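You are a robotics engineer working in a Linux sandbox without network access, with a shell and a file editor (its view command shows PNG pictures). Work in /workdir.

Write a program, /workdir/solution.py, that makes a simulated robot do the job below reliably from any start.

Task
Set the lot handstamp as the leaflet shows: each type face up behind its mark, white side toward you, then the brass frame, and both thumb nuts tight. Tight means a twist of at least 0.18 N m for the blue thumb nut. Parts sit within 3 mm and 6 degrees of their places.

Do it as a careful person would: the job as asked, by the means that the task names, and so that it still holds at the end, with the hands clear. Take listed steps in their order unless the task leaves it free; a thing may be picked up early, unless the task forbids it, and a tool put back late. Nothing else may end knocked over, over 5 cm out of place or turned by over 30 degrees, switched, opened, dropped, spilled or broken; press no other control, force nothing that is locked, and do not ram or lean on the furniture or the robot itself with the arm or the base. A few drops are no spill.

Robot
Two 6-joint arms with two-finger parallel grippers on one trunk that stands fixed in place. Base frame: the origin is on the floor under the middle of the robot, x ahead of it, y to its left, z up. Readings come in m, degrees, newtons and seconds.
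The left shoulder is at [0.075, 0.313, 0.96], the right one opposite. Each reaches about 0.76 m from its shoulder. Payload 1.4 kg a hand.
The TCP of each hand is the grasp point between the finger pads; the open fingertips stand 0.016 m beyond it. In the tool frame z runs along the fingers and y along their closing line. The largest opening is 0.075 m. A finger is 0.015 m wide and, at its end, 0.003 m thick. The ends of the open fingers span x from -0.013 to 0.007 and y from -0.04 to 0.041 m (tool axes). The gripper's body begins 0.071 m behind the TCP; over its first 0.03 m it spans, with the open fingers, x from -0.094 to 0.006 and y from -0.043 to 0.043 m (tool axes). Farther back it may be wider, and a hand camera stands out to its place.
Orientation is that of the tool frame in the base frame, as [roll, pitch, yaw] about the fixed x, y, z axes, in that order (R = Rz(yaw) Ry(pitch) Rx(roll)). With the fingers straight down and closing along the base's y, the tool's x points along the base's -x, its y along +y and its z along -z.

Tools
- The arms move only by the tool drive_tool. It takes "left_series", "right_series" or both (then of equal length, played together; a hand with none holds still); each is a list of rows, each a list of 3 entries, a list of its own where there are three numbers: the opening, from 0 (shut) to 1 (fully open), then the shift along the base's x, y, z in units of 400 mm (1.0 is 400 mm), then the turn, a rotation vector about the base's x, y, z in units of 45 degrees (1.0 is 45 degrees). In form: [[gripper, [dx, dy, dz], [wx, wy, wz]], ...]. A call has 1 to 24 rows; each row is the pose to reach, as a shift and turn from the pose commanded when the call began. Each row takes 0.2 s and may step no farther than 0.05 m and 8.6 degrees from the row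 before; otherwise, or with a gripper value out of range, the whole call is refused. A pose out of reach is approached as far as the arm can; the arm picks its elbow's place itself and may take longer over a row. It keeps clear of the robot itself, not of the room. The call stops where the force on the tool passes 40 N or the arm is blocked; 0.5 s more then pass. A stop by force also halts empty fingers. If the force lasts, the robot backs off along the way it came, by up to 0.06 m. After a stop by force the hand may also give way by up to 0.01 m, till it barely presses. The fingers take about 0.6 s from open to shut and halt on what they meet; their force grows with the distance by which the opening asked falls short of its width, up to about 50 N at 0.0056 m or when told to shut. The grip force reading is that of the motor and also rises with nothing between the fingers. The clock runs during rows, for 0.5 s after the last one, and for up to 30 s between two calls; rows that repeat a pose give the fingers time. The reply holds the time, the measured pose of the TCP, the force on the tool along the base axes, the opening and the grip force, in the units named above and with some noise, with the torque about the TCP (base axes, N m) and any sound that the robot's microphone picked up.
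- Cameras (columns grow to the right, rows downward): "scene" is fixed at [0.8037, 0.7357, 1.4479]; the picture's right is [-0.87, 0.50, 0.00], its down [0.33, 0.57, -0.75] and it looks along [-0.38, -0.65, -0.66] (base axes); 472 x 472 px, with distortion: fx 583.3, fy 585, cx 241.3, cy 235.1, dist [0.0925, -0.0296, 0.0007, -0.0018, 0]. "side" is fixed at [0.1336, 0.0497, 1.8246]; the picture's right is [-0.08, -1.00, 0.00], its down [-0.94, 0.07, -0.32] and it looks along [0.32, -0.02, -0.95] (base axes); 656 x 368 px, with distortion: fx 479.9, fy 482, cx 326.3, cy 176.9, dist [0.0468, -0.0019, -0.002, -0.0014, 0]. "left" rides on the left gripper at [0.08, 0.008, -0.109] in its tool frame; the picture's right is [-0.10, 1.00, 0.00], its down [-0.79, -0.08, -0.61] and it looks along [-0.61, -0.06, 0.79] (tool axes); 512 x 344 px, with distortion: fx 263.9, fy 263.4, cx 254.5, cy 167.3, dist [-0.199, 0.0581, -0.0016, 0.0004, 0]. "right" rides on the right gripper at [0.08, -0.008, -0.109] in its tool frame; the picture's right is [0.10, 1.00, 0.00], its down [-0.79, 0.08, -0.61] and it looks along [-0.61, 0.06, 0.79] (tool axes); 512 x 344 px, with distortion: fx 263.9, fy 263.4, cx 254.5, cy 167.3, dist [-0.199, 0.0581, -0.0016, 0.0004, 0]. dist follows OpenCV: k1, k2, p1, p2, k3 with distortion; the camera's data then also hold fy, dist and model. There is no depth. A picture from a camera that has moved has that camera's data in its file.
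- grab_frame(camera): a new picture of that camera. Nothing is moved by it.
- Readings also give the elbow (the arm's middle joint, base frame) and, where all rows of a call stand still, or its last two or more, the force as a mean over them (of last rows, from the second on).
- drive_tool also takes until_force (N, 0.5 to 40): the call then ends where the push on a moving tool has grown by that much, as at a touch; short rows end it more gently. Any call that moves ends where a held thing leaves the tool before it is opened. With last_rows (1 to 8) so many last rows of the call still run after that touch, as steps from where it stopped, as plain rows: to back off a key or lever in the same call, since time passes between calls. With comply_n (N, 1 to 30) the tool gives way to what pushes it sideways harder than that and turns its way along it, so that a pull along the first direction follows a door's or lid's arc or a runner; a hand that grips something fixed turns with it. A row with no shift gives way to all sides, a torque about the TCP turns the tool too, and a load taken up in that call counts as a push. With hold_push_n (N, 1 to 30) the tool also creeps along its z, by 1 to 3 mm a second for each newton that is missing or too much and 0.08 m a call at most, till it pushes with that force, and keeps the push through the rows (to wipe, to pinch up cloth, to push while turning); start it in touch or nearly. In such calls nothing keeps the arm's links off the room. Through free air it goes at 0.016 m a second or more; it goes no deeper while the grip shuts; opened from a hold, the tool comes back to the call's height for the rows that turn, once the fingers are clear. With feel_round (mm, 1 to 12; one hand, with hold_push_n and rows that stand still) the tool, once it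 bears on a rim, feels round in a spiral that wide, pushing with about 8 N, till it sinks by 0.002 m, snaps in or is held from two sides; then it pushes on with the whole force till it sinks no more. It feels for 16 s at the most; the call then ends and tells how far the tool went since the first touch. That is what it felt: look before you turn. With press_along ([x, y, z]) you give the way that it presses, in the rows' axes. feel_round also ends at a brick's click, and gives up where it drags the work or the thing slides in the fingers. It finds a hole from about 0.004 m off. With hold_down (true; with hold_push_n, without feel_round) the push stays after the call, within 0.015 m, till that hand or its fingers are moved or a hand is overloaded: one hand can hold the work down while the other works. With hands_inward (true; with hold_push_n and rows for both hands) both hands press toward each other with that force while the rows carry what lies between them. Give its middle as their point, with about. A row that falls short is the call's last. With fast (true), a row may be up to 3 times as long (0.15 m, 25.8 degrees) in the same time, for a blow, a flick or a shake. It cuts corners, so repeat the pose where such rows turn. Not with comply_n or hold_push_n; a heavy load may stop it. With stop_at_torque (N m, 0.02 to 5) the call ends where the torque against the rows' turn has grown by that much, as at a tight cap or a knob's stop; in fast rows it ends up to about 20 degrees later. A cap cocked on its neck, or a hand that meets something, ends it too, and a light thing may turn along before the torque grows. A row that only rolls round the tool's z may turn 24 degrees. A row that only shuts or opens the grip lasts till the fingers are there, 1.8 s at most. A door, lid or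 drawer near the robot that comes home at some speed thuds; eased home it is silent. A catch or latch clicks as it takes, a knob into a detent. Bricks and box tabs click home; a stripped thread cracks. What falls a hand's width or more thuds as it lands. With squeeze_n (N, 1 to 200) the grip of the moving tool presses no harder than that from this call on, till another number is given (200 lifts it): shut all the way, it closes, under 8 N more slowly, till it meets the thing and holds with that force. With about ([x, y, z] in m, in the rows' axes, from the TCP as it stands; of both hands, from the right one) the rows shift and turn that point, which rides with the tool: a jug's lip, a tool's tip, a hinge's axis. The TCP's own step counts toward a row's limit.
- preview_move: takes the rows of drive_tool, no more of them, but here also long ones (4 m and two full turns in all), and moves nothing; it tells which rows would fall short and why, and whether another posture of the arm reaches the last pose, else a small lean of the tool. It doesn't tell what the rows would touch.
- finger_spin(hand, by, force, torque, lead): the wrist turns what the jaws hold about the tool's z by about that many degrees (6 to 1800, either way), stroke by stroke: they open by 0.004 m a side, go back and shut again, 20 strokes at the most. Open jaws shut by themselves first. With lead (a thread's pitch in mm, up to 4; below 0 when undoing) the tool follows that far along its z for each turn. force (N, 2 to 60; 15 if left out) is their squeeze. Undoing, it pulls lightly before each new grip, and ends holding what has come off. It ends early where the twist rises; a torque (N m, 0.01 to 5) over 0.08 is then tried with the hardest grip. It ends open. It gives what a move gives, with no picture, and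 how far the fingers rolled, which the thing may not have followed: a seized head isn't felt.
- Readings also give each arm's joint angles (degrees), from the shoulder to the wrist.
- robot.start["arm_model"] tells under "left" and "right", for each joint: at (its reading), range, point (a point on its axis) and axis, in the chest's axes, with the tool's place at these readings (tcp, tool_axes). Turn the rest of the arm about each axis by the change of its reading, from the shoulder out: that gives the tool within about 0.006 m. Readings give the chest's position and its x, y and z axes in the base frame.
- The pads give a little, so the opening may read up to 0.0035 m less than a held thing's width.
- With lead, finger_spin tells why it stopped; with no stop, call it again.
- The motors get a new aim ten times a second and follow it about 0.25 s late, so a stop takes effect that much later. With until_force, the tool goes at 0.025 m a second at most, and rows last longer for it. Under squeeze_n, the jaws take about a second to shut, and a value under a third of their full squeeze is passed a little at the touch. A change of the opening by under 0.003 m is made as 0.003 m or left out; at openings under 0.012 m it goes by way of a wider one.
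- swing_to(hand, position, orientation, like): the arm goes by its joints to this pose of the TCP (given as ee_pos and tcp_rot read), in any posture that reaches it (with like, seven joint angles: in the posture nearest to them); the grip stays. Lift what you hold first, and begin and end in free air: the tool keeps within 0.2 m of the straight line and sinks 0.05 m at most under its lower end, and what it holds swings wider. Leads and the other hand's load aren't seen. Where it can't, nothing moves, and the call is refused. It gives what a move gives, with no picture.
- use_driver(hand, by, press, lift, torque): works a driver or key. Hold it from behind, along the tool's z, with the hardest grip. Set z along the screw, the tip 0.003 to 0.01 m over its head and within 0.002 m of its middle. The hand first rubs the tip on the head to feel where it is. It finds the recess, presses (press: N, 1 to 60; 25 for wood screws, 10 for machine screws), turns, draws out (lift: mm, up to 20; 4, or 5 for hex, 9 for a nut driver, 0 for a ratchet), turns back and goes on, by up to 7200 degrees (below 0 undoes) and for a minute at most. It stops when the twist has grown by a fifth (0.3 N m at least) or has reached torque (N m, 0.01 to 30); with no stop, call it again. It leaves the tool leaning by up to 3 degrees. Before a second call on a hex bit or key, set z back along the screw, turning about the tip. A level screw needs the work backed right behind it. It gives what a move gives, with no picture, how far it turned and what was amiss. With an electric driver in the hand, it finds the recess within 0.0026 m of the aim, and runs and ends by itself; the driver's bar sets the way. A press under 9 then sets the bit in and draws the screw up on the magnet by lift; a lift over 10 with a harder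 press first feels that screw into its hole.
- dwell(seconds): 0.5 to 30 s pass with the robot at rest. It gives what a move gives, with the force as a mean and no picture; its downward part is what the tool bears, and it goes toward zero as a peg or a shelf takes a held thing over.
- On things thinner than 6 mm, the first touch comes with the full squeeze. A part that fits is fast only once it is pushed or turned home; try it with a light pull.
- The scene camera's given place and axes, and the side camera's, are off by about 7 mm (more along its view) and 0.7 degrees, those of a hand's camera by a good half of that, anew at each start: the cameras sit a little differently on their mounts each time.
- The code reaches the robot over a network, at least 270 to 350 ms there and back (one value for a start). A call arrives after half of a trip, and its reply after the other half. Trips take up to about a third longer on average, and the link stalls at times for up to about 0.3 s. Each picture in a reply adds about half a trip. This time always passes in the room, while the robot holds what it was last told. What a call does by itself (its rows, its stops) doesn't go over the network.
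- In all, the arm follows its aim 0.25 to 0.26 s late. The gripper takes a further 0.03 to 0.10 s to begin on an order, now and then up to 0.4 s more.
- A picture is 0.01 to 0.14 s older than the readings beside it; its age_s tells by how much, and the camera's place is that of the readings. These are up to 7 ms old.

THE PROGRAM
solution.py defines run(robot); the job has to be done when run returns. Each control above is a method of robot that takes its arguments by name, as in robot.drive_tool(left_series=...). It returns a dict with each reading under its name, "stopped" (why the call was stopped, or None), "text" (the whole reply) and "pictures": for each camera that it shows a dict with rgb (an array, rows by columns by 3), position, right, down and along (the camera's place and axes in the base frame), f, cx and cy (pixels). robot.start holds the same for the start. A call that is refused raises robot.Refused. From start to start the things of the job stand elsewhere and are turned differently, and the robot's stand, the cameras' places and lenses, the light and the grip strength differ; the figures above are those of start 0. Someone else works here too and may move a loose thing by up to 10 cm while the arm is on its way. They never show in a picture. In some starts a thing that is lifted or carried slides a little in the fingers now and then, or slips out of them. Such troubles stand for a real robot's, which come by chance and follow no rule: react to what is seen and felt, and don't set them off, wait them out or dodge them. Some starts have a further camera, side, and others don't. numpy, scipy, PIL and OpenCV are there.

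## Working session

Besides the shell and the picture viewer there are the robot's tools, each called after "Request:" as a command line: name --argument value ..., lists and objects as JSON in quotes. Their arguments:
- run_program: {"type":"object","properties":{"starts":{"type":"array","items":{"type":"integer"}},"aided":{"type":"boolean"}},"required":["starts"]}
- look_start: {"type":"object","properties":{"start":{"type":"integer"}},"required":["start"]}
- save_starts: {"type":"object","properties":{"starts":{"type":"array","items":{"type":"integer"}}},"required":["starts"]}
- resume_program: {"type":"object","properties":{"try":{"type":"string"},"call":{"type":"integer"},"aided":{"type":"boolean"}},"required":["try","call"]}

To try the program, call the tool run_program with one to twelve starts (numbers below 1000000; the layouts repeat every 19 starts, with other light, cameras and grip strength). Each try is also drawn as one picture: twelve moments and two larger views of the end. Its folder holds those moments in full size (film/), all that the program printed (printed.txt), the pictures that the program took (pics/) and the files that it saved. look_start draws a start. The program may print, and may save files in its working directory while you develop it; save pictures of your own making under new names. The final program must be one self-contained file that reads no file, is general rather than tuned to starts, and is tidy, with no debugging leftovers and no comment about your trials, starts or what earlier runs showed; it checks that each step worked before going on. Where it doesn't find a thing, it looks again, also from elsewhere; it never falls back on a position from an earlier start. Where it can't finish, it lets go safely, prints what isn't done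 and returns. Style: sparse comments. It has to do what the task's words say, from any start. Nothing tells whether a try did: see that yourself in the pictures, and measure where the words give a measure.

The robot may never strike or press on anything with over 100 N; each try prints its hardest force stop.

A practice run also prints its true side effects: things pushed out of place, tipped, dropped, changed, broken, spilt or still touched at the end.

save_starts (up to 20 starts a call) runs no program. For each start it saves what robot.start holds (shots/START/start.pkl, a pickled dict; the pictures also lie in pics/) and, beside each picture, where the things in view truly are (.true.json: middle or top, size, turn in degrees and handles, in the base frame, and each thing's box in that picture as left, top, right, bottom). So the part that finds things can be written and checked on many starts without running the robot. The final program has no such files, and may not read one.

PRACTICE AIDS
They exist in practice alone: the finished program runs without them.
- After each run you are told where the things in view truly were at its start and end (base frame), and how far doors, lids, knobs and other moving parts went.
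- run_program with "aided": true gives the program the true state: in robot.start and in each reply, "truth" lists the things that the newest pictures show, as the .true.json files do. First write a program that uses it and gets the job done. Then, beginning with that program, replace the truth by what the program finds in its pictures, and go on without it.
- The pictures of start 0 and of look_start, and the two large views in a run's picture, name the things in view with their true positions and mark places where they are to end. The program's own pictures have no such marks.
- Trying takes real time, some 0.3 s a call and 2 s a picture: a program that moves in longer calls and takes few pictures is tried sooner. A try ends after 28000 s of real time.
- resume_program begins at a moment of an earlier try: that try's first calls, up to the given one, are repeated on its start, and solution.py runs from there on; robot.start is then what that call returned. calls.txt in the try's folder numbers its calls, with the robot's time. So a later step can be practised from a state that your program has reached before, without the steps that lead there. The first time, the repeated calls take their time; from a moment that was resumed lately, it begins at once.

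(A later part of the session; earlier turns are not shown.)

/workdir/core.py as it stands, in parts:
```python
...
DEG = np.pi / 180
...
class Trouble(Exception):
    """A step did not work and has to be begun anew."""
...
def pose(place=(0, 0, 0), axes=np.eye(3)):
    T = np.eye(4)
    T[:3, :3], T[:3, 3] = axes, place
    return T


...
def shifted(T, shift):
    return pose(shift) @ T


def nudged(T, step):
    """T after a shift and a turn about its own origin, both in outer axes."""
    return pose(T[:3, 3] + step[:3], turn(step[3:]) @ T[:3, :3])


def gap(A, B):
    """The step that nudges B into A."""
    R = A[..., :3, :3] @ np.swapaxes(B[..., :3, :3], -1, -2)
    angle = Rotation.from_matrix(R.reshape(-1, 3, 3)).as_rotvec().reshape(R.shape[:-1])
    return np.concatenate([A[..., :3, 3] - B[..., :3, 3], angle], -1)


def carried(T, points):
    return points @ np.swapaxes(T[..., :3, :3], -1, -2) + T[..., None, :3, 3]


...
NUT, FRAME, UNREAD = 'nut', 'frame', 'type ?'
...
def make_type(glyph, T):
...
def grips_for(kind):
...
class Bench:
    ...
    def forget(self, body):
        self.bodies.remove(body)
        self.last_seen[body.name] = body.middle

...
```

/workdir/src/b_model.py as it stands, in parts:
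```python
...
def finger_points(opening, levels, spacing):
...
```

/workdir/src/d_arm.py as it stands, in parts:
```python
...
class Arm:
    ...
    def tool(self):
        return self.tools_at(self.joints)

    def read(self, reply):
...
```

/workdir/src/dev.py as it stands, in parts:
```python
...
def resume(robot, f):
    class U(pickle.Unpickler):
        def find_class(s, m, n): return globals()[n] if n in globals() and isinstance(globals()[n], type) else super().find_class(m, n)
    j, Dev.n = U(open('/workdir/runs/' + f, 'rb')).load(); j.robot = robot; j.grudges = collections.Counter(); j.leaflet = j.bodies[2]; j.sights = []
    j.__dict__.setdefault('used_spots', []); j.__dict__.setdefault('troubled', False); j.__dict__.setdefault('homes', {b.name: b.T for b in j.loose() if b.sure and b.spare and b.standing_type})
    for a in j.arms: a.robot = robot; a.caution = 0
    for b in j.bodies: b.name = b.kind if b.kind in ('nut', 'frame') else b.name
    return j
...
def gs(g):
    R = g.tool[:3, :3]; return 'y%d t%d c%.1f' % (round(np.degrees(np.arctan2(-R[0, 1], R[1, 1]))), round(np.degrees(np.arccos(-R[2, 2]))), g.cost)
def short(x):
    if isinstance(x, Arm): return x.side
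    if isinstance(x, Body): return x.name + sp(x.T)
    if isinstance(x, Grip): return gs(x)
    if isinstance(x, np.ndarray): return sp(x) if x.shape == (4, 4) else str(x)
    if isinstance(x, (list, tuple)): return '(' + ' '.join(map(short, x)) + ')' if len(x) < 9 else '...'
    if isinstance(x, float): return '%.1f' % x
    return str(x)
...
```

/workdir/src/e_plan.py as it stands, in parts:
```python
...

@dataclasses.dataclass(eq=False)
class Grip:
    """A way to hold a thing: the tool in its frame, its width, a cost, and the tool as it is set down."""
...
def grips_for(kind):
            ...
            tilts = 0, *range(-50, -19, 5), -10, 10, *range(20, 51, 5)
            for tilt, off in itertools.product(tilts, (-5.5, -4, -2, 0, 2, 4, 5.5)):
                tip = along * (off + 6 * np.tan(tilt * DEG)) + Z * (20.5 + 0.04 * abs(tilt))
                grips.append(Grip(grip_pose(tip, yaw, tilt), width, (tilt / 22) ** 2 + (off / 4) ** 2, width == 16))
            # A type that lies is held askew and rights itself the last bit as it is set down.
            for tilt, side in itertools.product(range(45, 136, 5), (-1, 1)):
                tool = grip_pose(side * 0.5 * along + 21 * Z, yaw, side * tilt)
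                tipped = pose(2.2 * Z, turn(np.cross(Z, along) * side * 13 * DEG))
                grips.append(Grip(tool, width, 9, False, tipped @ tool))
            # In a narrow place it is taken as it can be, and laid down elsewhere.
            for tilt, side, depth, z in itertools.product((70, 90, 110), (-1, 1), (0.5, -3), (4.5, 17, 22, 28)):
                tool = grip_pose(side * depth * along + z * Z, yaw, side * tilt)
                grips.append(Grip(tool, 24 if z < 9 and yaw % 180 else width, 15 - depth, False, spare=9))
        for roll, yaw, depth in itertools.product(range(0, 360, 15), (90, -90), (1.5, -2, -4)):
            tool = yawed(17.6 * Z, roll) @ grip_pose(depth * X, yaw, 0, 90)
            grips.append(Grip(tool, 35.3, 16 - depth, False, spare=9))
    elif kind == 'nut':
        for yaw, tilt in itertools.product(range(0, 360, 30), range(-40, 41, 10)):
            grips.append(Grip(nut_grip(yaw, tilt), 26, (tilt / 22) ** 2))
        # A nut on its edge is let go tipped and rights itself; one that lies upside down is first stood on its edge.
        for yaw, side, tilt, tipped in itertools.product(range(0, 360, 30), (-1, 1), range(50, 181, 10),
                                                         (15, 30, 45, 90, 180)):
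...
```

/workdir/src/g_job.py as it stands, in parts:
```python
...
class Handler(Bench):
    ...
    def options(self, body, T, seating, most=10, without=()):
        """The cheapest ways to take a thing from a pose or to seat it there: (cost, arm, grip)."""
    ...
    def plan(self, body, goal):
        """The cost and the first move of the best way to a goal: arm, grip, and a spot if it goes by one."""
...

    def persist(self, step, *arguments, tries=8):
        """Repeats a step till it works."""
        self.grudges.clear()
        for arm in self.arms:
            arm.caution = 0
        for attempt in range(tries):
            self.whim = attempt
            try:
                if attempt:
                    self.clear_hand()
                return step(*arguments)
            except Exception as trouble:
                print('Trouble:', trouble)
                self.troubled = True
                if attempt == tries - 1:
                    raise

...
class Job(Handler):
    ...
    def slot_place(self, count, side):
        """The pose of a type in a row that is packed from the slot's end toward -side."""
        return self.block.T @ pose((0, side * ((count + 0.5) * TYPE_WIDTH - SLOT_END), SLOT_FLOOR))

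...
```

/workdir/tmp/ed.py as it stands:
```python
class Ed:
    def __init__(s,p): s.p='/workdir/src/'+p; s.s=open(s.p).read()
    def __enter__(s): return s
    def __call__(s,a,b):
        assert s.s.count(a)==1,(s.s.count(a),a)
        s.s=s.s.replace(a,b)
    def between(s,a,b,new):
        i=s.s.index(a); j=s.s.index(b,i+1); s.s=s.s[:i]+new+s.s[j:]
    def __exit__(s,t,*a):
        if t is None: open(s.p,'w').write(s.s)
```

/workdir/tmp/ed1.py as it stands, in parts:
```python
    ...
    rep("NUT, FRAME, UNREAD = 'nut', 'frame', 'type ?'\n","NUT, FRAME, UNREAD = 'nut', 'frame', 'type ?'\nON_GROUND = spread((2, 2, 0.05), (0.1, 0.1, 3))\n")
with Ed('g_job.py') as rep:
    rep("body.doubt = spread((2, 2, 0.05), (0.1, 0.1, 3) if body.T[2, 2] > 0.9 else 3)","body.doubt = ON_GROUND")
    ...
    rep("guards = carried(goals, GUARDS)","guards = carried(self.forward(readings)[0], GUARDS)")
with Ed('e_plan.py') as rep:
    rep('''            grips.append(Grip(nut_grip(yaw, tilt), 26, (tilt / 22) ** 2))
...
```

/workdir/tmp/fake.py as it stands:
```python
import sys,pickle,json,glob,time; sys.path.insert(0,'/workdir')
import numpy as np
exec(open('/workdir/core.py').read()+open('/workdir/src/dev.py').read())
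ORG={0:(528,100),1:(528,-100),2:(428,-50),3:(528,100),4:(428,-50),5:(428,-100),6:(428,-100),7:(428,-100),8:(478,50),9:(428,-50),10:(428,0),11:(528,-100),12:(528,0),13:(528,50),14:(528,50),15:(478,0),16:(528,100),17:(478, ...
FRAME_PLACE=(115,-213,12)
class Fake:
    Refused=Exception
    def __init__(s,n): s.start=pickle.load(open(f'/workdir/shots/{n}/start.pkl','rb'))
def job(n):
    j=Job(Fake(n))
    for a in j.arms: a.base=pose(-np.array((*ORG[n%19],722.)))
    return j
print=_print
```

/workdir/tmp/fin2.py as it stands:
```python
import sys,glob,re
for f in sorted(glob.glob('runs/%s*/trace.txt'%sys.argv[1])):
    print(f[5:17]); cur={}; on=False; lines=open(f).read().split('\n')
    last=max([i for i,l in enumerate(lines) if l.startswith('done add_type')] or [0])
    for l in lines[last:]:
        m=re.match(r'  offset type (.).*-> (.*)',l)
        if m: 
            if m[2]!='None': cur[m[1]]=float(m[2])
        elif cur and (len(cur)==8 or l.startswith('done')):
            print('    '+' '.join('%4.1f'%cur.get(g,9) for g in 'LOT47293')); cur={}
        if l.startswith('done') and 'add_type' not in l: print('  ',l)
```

View /workdir/tmp/m.png

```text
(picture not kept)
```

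```bash
cd /workdir; sed -n 108,425p src/f_bench.py
```

```text
    # Seeing

    def place_camera(self, view, doubt):
        """Moves a view's camera to where the things at rest fit best; gives the share of edges that do."""
        expected = view.T
        edges = Edges(view, self.bodies, 5, [body for body in self.bodies if body.holder is None])
        if len(edges) < 30:
            return 0

        def tried(start, reaches=(8, 5, 3, 2)):
            view.T = start
            return align(view, edges, expected, doubt, reaches), view.T

        best = tried(expected)
        if best[0] < 0.7 or np.trace(doubt[:3, :3]) > 200:
            faces = np.array([carried(b.T, FACE * Z[None])[0] for b in self.bodies if b.kind == 'type'])
            view.T = expected
            best = max([best] + [tried(T) for T in camera_guesses(view, 2 * doubt, faces.reshape(-1, 3))], key=by_first)
        for k in range(60):
            if best[0] > 0.7 - 0.004 * k:
                break
            centre, size = (best[1], 0.1) if k % 2 else (expected, 1 + k / 10)
            start = nudged(centre, self.rng.multivariate_normal(np.zeros(6), size * doubt))
            best = max(best, tried(start, (12, 8, 5, 3, 2)), key=by_first)
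        view.T = best[1]
        return best[0]

    def look(self, arm):
        """Takes a picture and updates the arm's calibration and the things in view."""
        view = self.view = arm.picture()
        expected, self.found = view.T, {}
        for _ in range(2):
            view.T, doubt = expected, arm.camera_doubt()
            if self.place_camera(view, doubt) > 0.4:
                break
            arm.distrust()
        else:
            raise Unseen('the %s camera does not make out the board' % arm.side)
        if arm.held:
            self.follow_held(arm)
        camera_doubt, found = adjust(view, Edges(view, self.bodies), expected, doubt, (5, 4, 3, 3, 2, 2))
        arm.learn(view.T, camera_doubt)
        for body, (T, body_doubt, count, share) in found.items():
            self.found[body] = count, share
            if count < 12 or share < 0.45 or body is self.board:
                continue
            if body.holder:
                arm.grip = arm.mount @ inv(view.T) @ T
            else:
                body.T, body.doubt = T, (body_doubt + body.doubt) / 2
                body.sure |= body.kind != 'type' and count > 25 and share > 0.6
        arm.carry()

    def fit_alone(self, body):
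        return fit_body([self.view], self.bodies, body)

    def follow_held(self, arm):
        """Expects the held thing where it was, unless the last picture shows that it has slid or swung."""
        body, tool = arm.held, self.view.T @ inv(arm.mount)
        pads, before, down = tool @ pose(10 * Z), tool @ arm.anchor, tool[:3, 1] * tool[2, 1] - Z
        across = unit(np.cross(tool[:3, 1], pads[:3, 3] - self.view.place))
        A = lever(before[:3, 3] - pads[:3, 3]) @ np.kron(np.eye(2), pads[:3, :3])
        body.doubt = A @ spread((1.2, 0.3, 0.6), (0.5, 1.5, 0.5)) @ A.T
        paint = paints(self.view, arm.tint)
        self.view.hide_behind(self.stamp())

        def moved(T, since):
            shift, swing = np.split(gap(T @ inv(since) @ pads, pads), 2)
            return shift @ across, norm(swing) / DEG

        def hue(T):
            support, covered = likeness(self.view, paint, body, T[None])
            return support[0] / (covered[0] + 30)

        def fitted(start):
            body.T = start
            share, T = self.fit_alone(body)
            share -= 1.5 * max(hue(before) - hue(T), 0)
            mm, degrees = np.abs(moved(T, before))
            slide = down * moved(T, start)[0] * (down @ across) / max((down @ across) ** 2, 0.1)
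            return (share - 0.03 * min(mm, 3) - 0.012 * mm - 0.015 * degrees,
                    shifted(start, slide) if mm > 1.5 or degrees > 5 else before)

        merit, T = 0, before
        if Boxes(self.board.solid.placed(pose()) + self.block.solid.placed(self.block.T)).distance(
                carried(before, body.outline)).min() > 4:
            slides = (0, 2.5) if body.kind == 'frame' else (0, 2.5, 5, 7.5, 10, -3)
            merit, T = max(map(fitted, [before] + [shifted(tool @ arm.taken, down * mm) for mm in slides]), key=by_first)
            if merit < 0.4:
                swung = [pads @ pose(axes=turn(Y * a * DEG)) @ inv(pads) @ before for a in (-16, -8, 8, 16)]
                merit, T = max(map(fitted, swung + [shifted(T, 3 * down) for T in swung]), key=by_first)
                merit -= 0.1
        body.T = T if merit > 0.45 else before
        arm.anchor = arm.grip = inv(tool) @ body.T

    def in_sight(self, points, body=None, farthest=330):
        """The share of some points that the last picture shows."""
        sight = points - self.view.place
        reach = self.obstacles(body).cast(self.view.place, unit(sight))[0]
        return np.mean(self.view.shows(points) & (norm(sight, axis=1) < np.minimum(reach + 4, farthest)))

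    def is_borne(self, points):
        """Whether a thing with this outline would rest on the board or beside it, and not behind the leaflet."""
        frames = [b for b in self.bodies if b.seated and b.kind == 'frame']
        ground = Boxes([b for body in [self.board, self.block] + frames for b in body.solid.placed(body.T)])
        middle = points.mean(0)
        tops = ground.tops(points - 5 * unit((points - middle) * (1, 1, 0)))
        if abs(tops.max() - points[:, 2].min()) > 3 or middle[0] > 250 or middle[0] > 66 and middle[1] > -80:
            return False
        borne = points[tops > tops.max() - 1, :2] - middle[:2]
        return borne.min(0).max() < 3 and borne.max(0).min() > -3

    def covered_by(self, bodies, boxes=()):
        """The pixels of the last picture that the hand, some bodies and some further boxes cover."""
        mask = self.view.hidden.copy()
        for points in [carried(b.T, b.outline) for b in bodies] + [carried(T, half * CORNERS) for T, half, _ in boxes]:
            if self.view.shows(points, 0).any():
                cv2.fillConvexPoly(mask, cv2.convexHull(np.round(self.view.project(points)).astype(np.int32)), 1)
        return cv2.dilate(mask, np.ones((7, 7), np.uint8)) > 0

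    def take_stock(self, arm, missed=None):
        """Looks, forgets the parts that have left their places and adds those that are new."""
        self.look(arm)
        paint, before = paints(self.view, arm.tint), list(self.bodies)
        self.view.hide_behind(self.stamp())
        for body in self.loose():
            if body.standing_type:
                continue
            support, covered = likeness(self.view, paint, body, np.array([body.T, body.T @ TURNED_OVER]))
            count, share = self.found.get(body, (0, 1))
            discoloured = support[0] < 0.1 * covered[0] and (count < 40 or share < 0.55)
            misfit = count > 25 and share < 0.2 or count > 20 and share < 0.4 and not body.sure
            turned_over = body.kind == 'nut' and support[1] > support[0] + 0.1 * covered[0] + 10
            if (discoloured or misfit or turned_over) and self.in_sight(carried(body.T, body.outline), body) > 0.3:
                self.forget(body)
        self.read_types(paint)
        self.spot_parts(paint, BLUE, make_nut)
        self.spot_parts(paint, BRASS, make_frame)
        if any(body not in before for body in self.bodies):
            self.look(arm)
        if missed and not self.at_hand(missed):
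            self.spot_fallen(paint, missed.split()[0])

    def read_types(self, paint):
        view, red, top = self.view, paint[RED] > 0.7, CORNERS * (7, 6, 0)

        def legible(place, farthest=320, flattest=0.55):
            sight = view.place - place
            return norm(sight) < farthest and unit(sight)[2] > flattest and view.shows(place + top).all()

        standing = [b for b in self.loose() if b.standing_type]
        missing = [b for b in standing if legible(b.T[:3, 3] + FACE * Z, 300)
                   and self.in_sight(b.T[:3, 3] + FACE * Z + top, b) == 1 and self.found.get(b, (0, 0))[1] < 0.6]
        for pixel in patches(red & ~self.covered_by(b for b in self.bodies if b.seated or b.holder), 10):
            places = [view.on_level([pixel], level + FACE)[0] for level in LEVELS]
            faces = [Face(view, p) for p in places if legible(p) and self.is_borne(p + top - FACE * Z)]
            face = max(faces, key=lambda f: f.fit - abs(f.T[2, 3]) / 1000, default=None)
            if face is None or face.fit < 0.7:
                continue
            new, close = make_type(face.name[-1], face.T), legible(face.T[:3, 3] + FACE * Z, 260, 0.65)
            body = min(standing, key=lambda b: norm((b.T - face.T)[:2, 3]), default=None)
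            if body and norm((body.T - face.T)[:2, 3]) < 11:
                missing = [b for b in missing if b is not body]
                lead = face.lead(body.name, body.T)
                away = (face.best(face.like(body.name, body.T, 9))[2] - body.T)[:3, 3] * (1, 1, 0)
                if norm(away) < 3 and lead > -0.04 * body.sure:
                    body.sure |= close and lead > 0.04
                    if close and self.found.get(body, (0, 0))[1] < 0.45:
                        body.T, self.found[body] = shifted(body.T, away), (0, 0.5)
                    continue
                if body.sure and not close:
                    continue
                standing.remove(body)
                self.forget(body)
            elif likeness(view, paint, new, new.T[None])[0][0] < 0 and self.fit_alone(new)[0] < 0.6:
                continue
            new.sure = close and face.lead(face.name, face.T) > 0.04
            for twin in self.loose():
                twin.sure &= twin.name != new.name
            self.bodies.append(new)
        for body in missing:
            self.forget(body)
        self.homes = {b.name: b.T for b in self.loose() if b.sure and b.spare and b.standing_type} | self.homes

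    def fit_flat(self, sights, sample, pixel, attitudes):
        """Fits of a part that rests on level ground at a pixel of the last picture, the best first."""
        sizes, fits = np.array([3, np.ptp(sample.outline, axis=0).max() / 12, 0, 0, 0, 8 * DEG]), []
        for level, attitude in itertools.product(LEVELS, attitudes):
            outline = carried(attitude, sample.outline)
            place = self.view.on_level([pixel], level + outline[:, 2].mean())[0] - outline[:, 2].mean() * Z
            seeds = [yawed(place, yaw) for yaw in range(0, 360, 15)]
            seeds = [T for T in seeds if self.is_borne(carried(T, outline))]
            if seeds and norm(place - self.view.place) < 380:
                fits.append(fit_shape(sights, sample, seeds, attitude, sizes, self.rng))
        return sorted(fits, key=by_first, reverse=True)

    def spot_parts(self, paint, material, make):
        """Adds parts that lie the right way up, from patches of their colour that nothing known accounts for."""
        def known():
            return self.covered_by(b for b in self.bodies if b.kind == sample.kind)

        sights, sample = [(self.view, paint)], make(pose())
        for pixel in patches(cv2.erode(np.uint8((paint[material] > 0.3) & ~known()), np.ones((3, 3))), 60)[:5]:
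            if known()[int(pixel[1]), int(pixel[0])]:
                continue
            fits = self.fit_flat(sights, sample, pixel, [pose()])
            if fits and any(fit[0] > 1.05 * fits[0][0] for fit in self.fit_flat(sights, sample, pixel, sample.attitudes())):
                continue
            best = 0.5, None
            for _, purity, T in fits[:4]:
                points = carried(T, sample.outline)
                if (purity > 0.4 and self.is_borne(points) and self.in_sight(points, farthest=400) > 0.5
                        and self.obstacles(self.board, self.block).distance(points).min() > -3):
                    best = max(best, self.fit_alone(make(T)), key=by_first)
            if best[1] is not None:
                self.bodies.append(make(best[1]))

    def spot_fallen(self, paint, kind):
        """Seeks a part in any attitude that it can rest in; it is sure once two pictures agree."""
        view, (make, material, least, pivot, sizes, turns) = self.view, FALLEN[kind]
        sample = make(pose())
        formers = [b for b in self.loose() if b.name == sample.name and not b.sure and not b.standing_type]
        others, obstacles = [b for b in self.bodies if b not in formers], self.obstacles(*formers)
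        cradle = [b for b in self.board.looks.placed(pose()) if MATERIALS[b[2]] == 'cradle' and kind == 'type']
        drawings = self.leaflet.solid.placed(shifted(self.leaflet.T, (11, 0, 42)))
        alike = self.covered_by((b for b in others if b.kind == kind), cradle + drawings)
        known = self.covered_by(b for b in others if b.kind != 'fixed')
        paper = self.covered_by([self.leaflet]) * (kind == 'type')
        paint = np.where(known, paint.clip(0), np.where(paper, 0.6 * paint - 0.3, paint)) * ~alike
        sights, best = self.sights[-2:] + [(view, paint)], (0.8, None)

        def fitted(seeds, scale=1):
            return fit_shape(sights, sample, seeds, pose(-pivot), sizes * scale, self.rng)

        def hover(T):
            return obstacles.distance(carried(T, sample.outline)).min()

        def near(pixel):
            x, y, _ = place = view.on_level([pixel], 0)[0]
            return norm(place - view.place) < 400 and x < 240 and abs(y) < 345

        pixels = [*filter(near, patches(cv2.erode(np.uint8((paint[material] > 0.2) & ~known), np.ones((2, 2))), least))][:3]
        fits = [fitted([b.T @ pose(pivot)]) for b in formers]
        for pixel, level, attitudes in itertools.product(pixels, (-3, 9, 25, 45), turns):
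            place = view.on_level([pixel], level)[0]
            fits.append(fitted([yawed(place, yaw) @ T for yaw in range(0, 360, 15) for T in attitudes]))
        fits = sorted(fits, key=lambda fit: -fit[0] / (1 + abs(hover(fit[2])) / 40))
        flat_fits = [fit for pixel in pixels for fit in self.fit_flat(sights, sample, pixel, sample.attitudes())]
        flat_fits = [fit for fit in sorted(flat_fits, key=by_first, reverse=True) if abs(hover(fit[2])) < 1.5]

        def starts():
            for former in formers:
                yield former.T, False
            for _, _, T in flat_fits[:4]:
                yield T, True
            for _, _, T in fits[:8]:
                yield fitted([T @ pose(pivot)], 0.5)[2], False
            for roll in (-20, -10, 10, 20, -6, 6) if best[1] and kind == 'frame' else ():
                yield best[1].T @ pose(FRAME_THICK * Z, turn(Y * roll * DEG)) @ pose(-FRAME_THICK * Z), False

        for T, flat in starts():
            body = make(T)
            body.doubt = 4 * ON_GROUND if flat else spread(4, 8)
            for reaches in ((8, 6, 5, 4), (5, 4, 3), (3, 2, 2))[kind != 'frame':]:
                share, body.T = fit_body([v for v, _ in sights], others, body, reaches)
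            (support,), (covered,) = np.sum([likeness(*sight, body, body.T[None]) for sight in sights], 0)
            free = hover(body.T)
            if support > 0.4 * covered and -9 < free < 16:
                merit = share + 0.6 * support / max(fits[0][0], 1) - min(abs(free), 5) / 40 + 0.1 * flat
                best = max(best, (merit, body, free, flat), key=by_first)
        if best[1]:
            merit, body, free, flat = best
            body = make(body.T if flat else shifted(body.T, -free * (free < 3) * Z))
            body.doubt = ON_GROUND if flat else body.doubt
            for former in formers:
                apart = norm(carried(body.T, body.outline)[:, None] - carried(former.T, body.outline), axis=-1)
                body.sure |= apart.min(1).max() < 6 and body.T[:3, 2] @ former.T[:3, 2] > 0.7 and merit > 1.05
                self.forget(former)
            self.bodies.append(body)
            self.sights = sights

    def at_hand(self, name):
        """The loose parts that are sure to bear a name, or else the fallen types that may."""
        parts = [b for b in self.loose() if b.sure and b.kind == name.split()[0]]
        return [b for b in parts if b.name == name] or [b for b in parts if b.name == UNREAD]

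    def find(self, name, near=np.zeros(3)):
        """Looks for a loose part as far as needed, and closely at all that may be it."""
        grid = [*itertools.product((-120, -10), range(-290, 291, 145)), (45, 60), (45, -60), (120, -160), (120, -290)]
        last = self.last_seen.get(name)
        places = sorted(grid, key=lambda p: norm(p - (near if last is None else last)[:2]))
        places = ([] if last is None else [last[:2]]) + places + places
        visited, self.sights = [], []

        def visits(body):
            return sum(norm(body.middle - place) < 15 for place in visited)

        for _ in range(70):
            for body in self.loose():
                body.sure |= body.standing_type and body.name != UNREAD and visits(body) > 1
            if self.at_hand(name):
                return min(self.at_hand(name), key=lambda b: norm(b.middle - near))
            unsure = [b for b in self.loose() if b.kind == name.split()[0] and not b.sure and visits(b) < 4]
            body = min(unsure, key=lambda b: (b.name != name, norm(b.middle - near)), default=None)
            if not body and not places:
                break
            with contextlib.suppress(Trouble):
                if body:
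                    visited.append(body.middle)
                    facing = yaw_of(body.T) + 90 * len(visited) * (not body.standing_type)
                    arm = self.view_from(body.middle, 110 if body.kind == 'frame' else 55, None, facing,
                                         4 * (visits(body) - 1))
                else:
                    arm = self.view_from(np.r_[places.pop(0), 15], 90, whim=4 * (len(places) < len(grid)))
                self.take_stock(arm, None if body and body.standing_type else name)
        raise Trouble('the %s was not found' % name)

    # Getting to know the place
```

```bash
cd /workdir; sed -n '/^# A finger.s outline/,$p' src/b_model.py; cat > tmp/q7.py <<'E'
exec(open('/workdir/tmp/fake.py').read())
seen=set()
for g in grips_for('type'):
    if g.width!=16 or g.seats: continue
    p=carried(g.tool,finger_points(16,np.arange(-30,16.1,1),1.0))
    inside=p[np.abs(p[:,1])<7.9]
    R=g.tool[:3,:3]
    if R[0,1]>0: print(gs(g),'wide side', 'foot' if R[2,0]>0 else 'head','tip',carried(g.tool,np.array([[0,0,16.]]))[0],'zmin %.1f zmax %.1f'%(inside[:,2].min(),inside[:,2].max()))
E
python tmp/q7.py | awk 'NR%1==0' | head -64
```

```text
# A finger's outline in the tool frame: x, thickness outward from its pad, z.
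FINGER_OUTLINES = np.array([
    [(6.1, 24.8, -53.7), (5.9, 7.5, -11.5), (5.6, 2.9, 16.3), (4.2, 0.7, 17.6), (-7.3, 0, 14.5),
     (-44, 1.7, -28.2)],
    [(5.8, 23.1, -49.1), (5.6, 7.5, -11.4), (5.5, 2.6, 16.3), (4.6, 0.1, 16.5), (-8.1, -0.2, 13.8),
     (-43.9, 1.5, -28.4)]])
# Sections across a finger: z, least x, thickness.
FINGER_SECTIONS = np.array([(16, -6.5, 2.7), (-12, -30, 7.5), (-29, -44, 14.5), (-54, -66, 25),
                            (-71, -80, 25)], float)


def finger_points(opening, levels, spacing):
    points = []
    for z in levels:
        back, thick = (np.interp(-z, -FINGER_SECTIONS[:, 0], FINGER_SECTIONS[:, k]) for k in (1, 2))
        for x in np.linspace(back, 6, int(np.ceil((6 - back) / spacing)) + 1):
            points += [(x, s * (opening / 2 + t), z) for s in (-1, 1) for t in (0, thick)]
    return np.array(points)


@functools.cache
def hand_balls(opening):
    """Centres and radii of balls that cover the hand, with more to spare farther from the tips."""
    tips = finger_points(opening, (16, 12, 8, 4, 0, -5, -10), 5)
    roots = finger_points(opening, (-18, -29, -42, -56), 14)
    palm = np.array(list(itertools.product(np.linspace(-84, -2, 5), np.linspace(-36, 36, 4), (-81, -95))))
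    stalk = np.linspace((0, 0, -125), (80, 0, -112), 5)
    wrist = np.linspace((-44, 0, -125), (-44, 0, -240), 5)
    parts = (tips, 0), (roots, 3), (palm, 14), (stalk, 24), (wrist, 44)
    return np.vstack([p for p, _ in parts]), np.concatenate([np.full(len(p), r) for p, r in parts])


y-90 t45 c9.0 wide side foot tip [-0.   0.5 21. ] zmin 16.4 zmax 37.3
y-90 t45 c9.0 wide side head tip [ 0.  -0.5 21. ] zmin 16.8 zmax 85.3
y-90 t50 c9.0 wide side foot tip [-0.   0.5 21. ] zmin 16.0 zmax 35.9
y-90 t50 c9.0 wide side head tip [ 0.  -0.5 21. ] zmin 16.4 zmax 84.9
y-90 t55 c9.0 wide side foot tip [-0.   0.5 21. ] zmin 15.3 zmax 33.9
y-90 t55 c9.0 wide side head tip [ 0.  -0.5 21. ] zmin 16.1 zmax 70.4
y-90 t60 c9.0 wide side foot tip [-0.   0.5 21. ] zmin 14.5 zmax 32.7
y-90 t60 c9.0 wide side head tip [ 0.  -0.5 21. ] zmin 15.8 zmax 58.5
y-90 t65 c9.0 wide side foot tip [-0.   0.5 21. ] zmin 13.8 zmax 31.5
y-90 t65 c9.0 wide side head tip [ 0.  -0.5 21. ] zmin 15.6 zmax 50.6
y-90 t70 c9.0 wide side foot tip [-0.   0.5 21. ] zmin 12.7 zmax 30.4
y-90 t70 c9.0 wide side head tip [ 0.  -0.5 21. ] zmin 15.4 zmax 45.2
y-90 t75 c9.0 wide side foot tip [-0.   0.5 21. ] zmin 12.0 zmax 29.4
y-90 t75 c9.0 wide side head tip [ 0.  -0.5 21. ] zmin 15.2 zmax 41.2
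y-90 t80 c9.0 wide side foot tip [-0.   0.5 21. ] zmin 10.7 zmax 28.5
y-90 t80 c9.0 wide side head tip [ 0.  -0.5 21. ] zmin 15.1 zmax 38.4
y-90 t85 c9.0 wide side foot tip [-0.   0.5 21. ] zmin 9.3 zmax 27.7
y-90 t85 c9.0 wide side head tip [ 0.  -0.5 21. ] zmin 15.0 zmax 35.8
y-90 t90 c9.0 wide side foot tip [-0.   0.5 21. ] zmin 7.8 zmax 27.0
y-90 t90 c9.0 wide side head tip [ 0.  -0.5 21. ] zmin 15.0 zmax 34.2
y-90 t95 c9.0 wide side foot tip [-0.   0.5 21. ] zmin 6.2 zmax 27.0
y-90 t95 c9.0 wide side head tip [ 0.  -0.5 21. ] zmin 14.3 zmax 32.7
y-90 t100 c9.0 wide side foot tip [-0.   0.5 21. ] zmin 3.6 zmax 26.9
y-90 t100 c9.0 wide side head tip [ 0.  -0.5 21. ] zmin 13.5 zmax 31.3
y-90 t105 c9.0 wide side foot tip [-0.   0.5 21. ] zmin 0.8 zmax 26.8
y-90 t105 c9.0 wide side head tip [ 0.  -0.5 21. ] zmin 12.6 zmax 30.0
y-90 t110 c9.0 wide side foot tip [-0.   0.5 21. ] zmin -3.2 zmax 26.6
y-90 t110 c9.0 wide side head tip [ 0.  -0.5 21. ] zmin 11.6 zmax 29.3
y-90 t115 c9.0 wide side foot tip [-0.   0.5 21. ] zmin -8.6 zmax 26.4
y-90 t115 c9.0 wide side head tip [ 0.  -0.5 21. ] zmin 10.5 zmax 28.2
y-90 t120 c9.0 wide side foot tip [-0.   0.5 21. ] zmin -16.5 zmax 26.2
y-90 t120 c9.0 wide side head tip [ 0.  -0.5 21. ] zmin 9.3 zmax 27.5
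y-90 t125 c9.0 wide side foot tip [-0.   0.5 21. ] zmin -28.4 zmax 25.9
y-90 t125 c9.0 wide side head tip [ 0.  -0.5 21. ] zmin 8.1 zmax 26.7
y-90 t130 c9.0 wide side foot tip [-0.   0.5 21. ] zmin -42.9 zmax 25.6
y-90 t130 c9.0 wide side head tip [ 0.  -0.5 21. ] zmin 6.1 zmax 26.0
y-90 t135 c9.0 wide side foot tip [-0.   0.5 21. ] zmin -43.3 zmax 25.2
y-90 t135 c9.0 wide side head tip [ 0.  -0.5 21. ] zmin 4.7 zmax 25.6
y-90 t70 c14.5 wide side foot tip [-0.   0.5 17. ] zmin 8.7 zmax 26.4
y-90 t70 c14.5 wide side foot tip [-0.   0.5 22. ] zmin 13.7 zmax 31.4
y-90 t70 c14.5 wide side foot tip [-0.   0.5 28. ] zmin 19.7 zmax 37.4
y-90 t70 c18.0 wide side foot tip [ 0. -3. 17.] zmin 10.0 zmax 25.0
y-90 t70 c18.0 wide side foot tip [ 0. -3. 22.] zmin 15.0 zmax 30.0
y-90 t70 c18.0 wide side foot tip [ 0. -3. 28.] zmin 21.0 zmax 36.0
y-90 t70 c14.5 wide side head tip [ 0.  -0.5 17. ] zmin 11.4 zmax 41.2
y-90 t70 c14.5 wide side head tip [ 0.  -0.5 22. ] zmin 16.4 zmax 46.2
y-90 t70 c14.5 wide side head tip [ 0.  -0.5 28. ] zmin 22.4 zmax 52.2
y-90 t70 c18.0 wide side head tip [-0.  3. 17.] zmin 11.4 zmax 34.4
y-90 t70 c18.0 wide side head tip [-0.  3. 22.] zmin 16.4 zmax 39.4
y-90 t70 c18.0 wide side head tip [-0.  3. 28.] zmin 22.4 zmax 45.4
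y-90 t90 c14.5 wide side foot tip [-0.   0.5 17. ] zmin 3.8 zmax 23.0
y-90 t90 c14.5 wide side foot tip [-0.   0.5 22. ] zmin 8.8 zmax 28.0
y-90 t90 c14.5 wide side foot tip [-0.   0.5 28. ] zmin 14.8 zmax 34.0
y-90 t90 c18.0 wide side foot tip [ 0. -3. 17.] zmin 7.1 zmax 23.0
y-90 t90 c18.0 wide side foot tip [ 0. -3. 22.] zmin 12.1 zmax 28.0
y-90 t90 c18.0 wide side foot tip [ 0. -3. 28.] zmin 18.1 zmax 34.0
y-90 t90 c14.5 wide side head tip [ 0.  -0.5 17. ] zmin 11.0 zmax 30.2
y-90 t90 c14.5 wide side head tip [ 0.  -0.5 22. ] zmin 16.0 zmax 35.2
y-90 t90 c14.5 wide side head tip [ 0.  -0.5 28. ] zmin 22.0 zmax 41.2
y-90 t90 c18.0 wide side head tip [-0.  3. 17.] zmin 11.0 zmax 26.9
y-90 t90 c18.0 wide side head tip [-0.  3. 22.] zmin 16.0 zmax 31.9
y-90 t90 c18.0 wide side head tip [-0.  3. 28.] zmin 22.0 zmax 37.9
y-90 t110 c14.5 wide side foot tip [-0.   0.5 17. ] zmin -7.2 zmax 22.6
y-90 t110 c14.5 wide side foot tip [-0.   0.5 22. ] zmin -2.2 zmax 27.6
```

```bash
cd /workdir; PYTHONPATH=tmp python - <<'E'
from ed import Ed
with Ed('e_plan.py') as rep:
    rep("""@dataclasses.dataclass(eq=False)
class Grip:""","""def foot_overlap(tool):
    \"\"\"How far the fingers have to move up a type to keep off its wider foot.\"\"\"
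    points = carried(tool, finger_points(16, range(-30, 17), 1))
    return max(12 - points[np.abs(points[:, 1]) < 8, 2].min(), 0)


@dataclasses.dataclass(eq=False)
class Grip:""")
    rep("""                grips.append(Grip(tool, width, 9, False, tipped @ tool))
""","""                if (rise := foot_overlap(tool) if yaw % 180 else 0) < 9:
                    tool = shifted(tool, Z * rise)
                    grips.append(Grip(tool, width, 9 + rise / 4, False, tipped @ tool))
""")
    rep("""                grips.append(Grip(tool, 24 if z < 9 and yaw % 180 else width, 15 - depth, False, spare=9))
""","""                if z < 9 or not yaw % 180 or foot_overlap(tool) < 1.5:
                    grips.append(Grip(tool, 24 if z < 9 and yaw % 180 else width, 15 - depth, False, spare=9))
""")
with Ed('g_job.py') as rep:
    rep("""            self.forget(body)
            raise Trouble('missed the ' + body.name)
""","""            self.forget(body)
            self.grudges.update({(arm, other): 4 for other in grips_for(body.kind)
                                 if norm(gap(other.tool, grip.tool) * (1, 1, 1, 25, 25, 25)) < 8})
            raise Trouble('missed the ' + body.name)
""")
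    rep("*arguments, tries=8)","*arguments, tries=12)")
    rep("            self.whim = attempt\n","            self.whim = min(attempt, 7)\n")
E
./mk.sh; python tmp/unused.py; grep -n "whim" src/g_job.py | cut -c1-150; cat > tmp/q8.py <<'E'
exec(open('/workdir/tmp/fake.py').read())
t=time.time(); print(len(grips_for('type')),time.time()-t)
for g in grips_for('type'):
    if g.width==16 and g.seats and foot_overlap(g.tool)>0.5: print('standing',gs(g),foot_overlap(g.tool))
ck=sorted(glob.glob('runs/067_start346/*.ck'),key=lambda f:int(f.split('/c')[1][:-3])); print(ck[-3:])
j=resume(Fake(346%19),ck[-1][5:]); j.whim=0
j.bodies=[b for b in j.bodies if b.name!=UNREAD or b.standing_type]
b=make_type('?',nudged(pose(),np.r_[-150.5,-58.9,-5.5,np.array([68.1,-72.0,-71.5])*DEG])); b.sure=True; j.bodies.append(b)
for o in j.options(b,b.T,False,6): print(short(o))
t=time.time(); print(short(j.plan(b,j.slot_place(6,j.side))),time.time()-t)
E
python tmp/q8.py; python tmp/fin2.py 067 | grep -v "done \(fit\|put\|park\|clear\|check\|insp\)" | head -70
```

```text
unused: ['_', '__len__', '__post_init__']
long: [] trailing: [] 2414
29:            costs, ways = costs + [g.cost + self.grudges[arm, g] for g in grips] + self.whims(len(grips)), []
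56:        totals += self.whims(len(spots))
168:        others = sorted((b for b in self.loose() if b is not body and (self.whim > 1 or not b.spare)),
229:            self.whim = min(attempt, 7)
376:        if self.whim:
399:        for whim in (0, 4, 8):
402:                self.look(self.view_from(np.mean([b.middle for b in unread], 0) + 12 * Z, 50, facing=0, whim=whim))
457:        for whim in (0, 4, 8):
458:            self.look(self.view_from(frame.middle, 80, whim=whim) if whim else self.active)
595:                if height < 2.2 + 0.3 * self.whim and (snug or stalled > 330) and tighten():
924 0.5212187767028809
['runs/067_start346/c175.ck', 'runs/067_start346/c338.ck', 'runs/067_start346/c340.ck']
(10.4 left y90 t95 c10.4)
(11.1 left y90 t100 c11.1)
(11.1 right y90 t100 c11.1)
(11.3 right y90 t95 c10.4)
(14.5 left y90 t90 c14.5)
(14.5 left y-45 t90 c14.5)
(14.5 right y90 t90 c14.5)
(14.5 right y90 t110 c14.5)
(14.5 right y-135 t90 c14.5)
(14.6 left y-30 t90 c14.5)
(14.6 right y-150 t90 c14.5)
(15.5 left y-15 t90 c14.5)
(16.7 left y90 t95 c10.4 [-64.9 -15.4 6.9 | 29.6 110.4 110.4]) 14.353029727935791
067_start346
067_start349
    -0.0 -0.4 -0.8 -1.2 -1.2 -2.0 -2.4 -2.8
   done set_frame clock 569 cpu 3
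    -0.0 -0.4 -0.8 -1.2 -1.2 -2.0 -2.4 -2.4
     0.0  0.0 -0.4 -1.2  0.0 -0.4 -0.8 -0.8
   done spread_line clock 596 cpu 4
     0.4 -0.4 -0.8 -1.2  0.0 -0.4 -0.8 -0.8
     0.0 -0.4 -0.4 -1.2 -0.4 -0.8 -0.8 -1.2
067_start351
    -0.0 -0.4 -0.8 -1.2 -1.6 -2.0 -2.4 -2.8
   done set_frame clock 614 cpu 4
     0.0 -0.4 -0.8 -1.2 -1.2 -2.0 -2.4 -2.0
    -0.0 -0.4 -0.8 -1.2 -0.4 -0.8 -1.2 -1.6
     0.4 -0.4 -0.8 -1.2 -0.4 -0.4 -0.4 -0.8
   done spread_line clock 665 cpu 8
     0.0 -0.4 -0.8 -1.2 -0.4 -0.8 -0.4 -0.8
     0.4  0.0 -0.4 -0.8  0.0 -0.4 -0.4 -0.8
067_start354
     2.8  2.4  2.0  1.6  1.2  0.8  0.4 -0.0
   done set_frame clock 849 cpu 6
     2.4  2.0  1.6  1.2  1.2  0.4  0.0  0.0
     0.4  0.4  0.0 -0.4  0.8  0.4  0.0 -0.4
   done spread_line clock 886 cpu 5
     0.4  0.4  0.0 -0.4  0.8  0.4  0.0 -0.4
    -0.4 -0.4 -0.4 -0.8  0.4 -0.4 -0.4 -0.8
067_start356
     0.4 -0.4 -0.8 -1.2 -1.2 -2.0 -2.0 -2.4
   done set_frame clock 718 cpu 6
     0.4 -0.4 -0.4 -1.2 -1.2 -2.0 -2.0 -2.4
     0.4  0.0 -0.4 -1.2  0.0 -0.4 -0.8 -1.2
     0.4  0.0 -0.4 -0.8  0.4  0.4  0.0 -0.4
   done spread_line clock 767 cpu 7
     0.4  0.0 -0.4 -0.8  0.4  0.0 -0.4 -0.4
     1.2  0.8  0.4  0.0  1.2  0.8  0.4 -0.0
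067_start359
     2.8  2.4  2.0  1.6  1.6  0.8  0.4  0.0
   done set_frame clock 491 cpu 6
     2.8  2.4  2.0  1.6  1.2  0.8  0.4 -0.0
     2.0  1.6  1.2  0.8  1.2  0.8  0.4 -0.0
     1.2  0.8  0.8  0.4  1.2  0.8  0.4  0.0
     0.4  0.4 -0.0 -0.4  1.2  0.8  0.0  0.0
   done spread_line clock 566 cpu 9
     0.4  0.4 -0.0 -0.4  1.2  0.8  0.4 -0.0
     0.4  0.0 -0.4 -0.4  0.8  0.4  0.0 -0.4
067_start360
     2.8  2.4  2.0  1.6  1.2  0.8  0.4  0.0
   done set_frame clock 538 cpu 6
     2.4  2.0  1.6  1.2  1.2  0.4 -0.0 -0.4
     1.6  1.2  1.2  0.8  1.2  0.4 -0.0 -0.4
     1.2  0.8  0.8  0.4  1.2  0.4  0.0 -0.4
     0.0 -0.4  0.0  0.0  1.2  0.4  0.0 -0.4
   done spread_line clock 616 cpu 10
     0.0 -0.4  0.0  0.0  1.2  0.8  0.0 -0.4
     0.4 -0.0 -0.0 -0.0  0.8  0.4 -0.0 -0.4
067_start373
     2.8  2.4  2.0  1.6  1.6  0.8  0.4  0.0
   done set_frame clock 893 cpu 11
     2.4  1.6  1.2  1.2  1.2  0.4  0.0 -0.0
     2.0  1.6  1.2  0.8  1.2  0.4  0.0 -0.4
     1.2  1.2  0.8  0.4  0.8  0.4  0.0 -0.4
     0.8  0.4  0.4  0.0  0.8  0.4 -0.0 -0.4
   done spread_line clock 971 cpu 9
     0.8  0.4  0.4  0.0  0.8  0.4  0.0 -0.4
     0.4  0.8  0.8  0.4  1.2  0.4 -0.0 -0.0
```

```bash
cd /workdir; ls; cat mk.sh; wc -l src/[a-h]_*.py; diff <(cat src/[a-h]_*.py) tmp/core_066.py | head -150
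```

```text
__pycache__
core.py
geo.py
kin.py
lib0.py
mk.sh
model0.py
pics
runs
shots
solution.py
src
start0
tmp
trk.py
#!/bin/bash
cd /workdir; cat src/[a-h]_*.py > core.py; cat core.py src/dev.py "$@" > solution.py; python -m py_compile solution.py
    87 src/a_geom.py
   285 src/b_model.py
   288 src/c_vision.py
   194 src/c_vision2.py
   307 src/d_arm.py
   123 src/e_plan.py
   474 src/f_bench.py
   655 src/g_job.py
  2413 total
944c944
<         room = np.minimum.reduce([2 * (readings[..., 2] - LEAST_BEND) / DEG, 4 * to_limit / DEG - 8, 2 * to_chest])
---
>         room = np.minimum.reduce([2 * (readings[..., 2] - LEAST_BEND) / DEG, 4 * to_limit / DEG, 2 * to_chest])
1174,1179d1173
< def foot_overlap(tool):
<     """How far the fingers have to move up a type to keep off its wider foot."""
<     points = carried(tool, finger_points(16, range(-30, 17), 1))
<     return max(12 - points[np.abs(points[:, 1]) < 8, 2].min(), 0)
< 
< 
1209,1211c1203
<                 if (rise := foot_overlap(tool) if yaw % 180 else 0) < 9:
<                     tool = shifted(tool, Z * rise)
<                     grips.append(Grip(tool, width, 9 + rise / 4, False, tipped @ tool))
---
>                 grips.append(Grip(tool, width, 9, False, tipped @ tool))
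1215,1216c1207
<                 if z < 9 or not yaw % 180 or foot_overlap(tool) < 1.5:
<                     grips.append(Grip(tool, 24 if z < 9 and yaw % 180 else width, 15 - depth, False, spare=9))
---
>                 grips.append(Grip(tool, 24 if z < 9 and yaw % 180 else width, 15 - depth, False, spare=9))
1879,1880d1869
<             self.grudges.update({(arm, other): 4 for other in grips_for(body.kind)
<                                  if norm(gap(other.tool, grip.tool) * (1, 1, 1, 25, 25, 25)) < 8})
1981c1970
<     def persist(self, step, *arguments, tries=12):
---
>     def persist(self, step, *arguments, tries=8):
1987c1976
<             self.whim = min(attempt, 7)
---
>             self.whim = attempt
2225c2214
<         for limit, push in ((1.1, 12), (1.1, 13), (1.1, 15), (1.4, 17), (1.8, 18)):
---
>         for limit in (1.7, 1.7, 2, 2.3):
2227c2216
<             if None in offsets or abs(worst := max(offsets[0], offsets[-1], key=abs)) < limit:
---
>             if None in offsets or max(np.abs(offsets)) < limit:
2229c2218
<             way = -np.sign(worst)
---
>             way = -np.sign(max(offsets, key=abs))
2242c2231
<             arm.slide(shifted(arm.tool, push * way * Y), 2, may_stop=True)
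---
>             arm.slide(shifted(arm.tool, 12 * way * Y), 2, may_stop=True)
```

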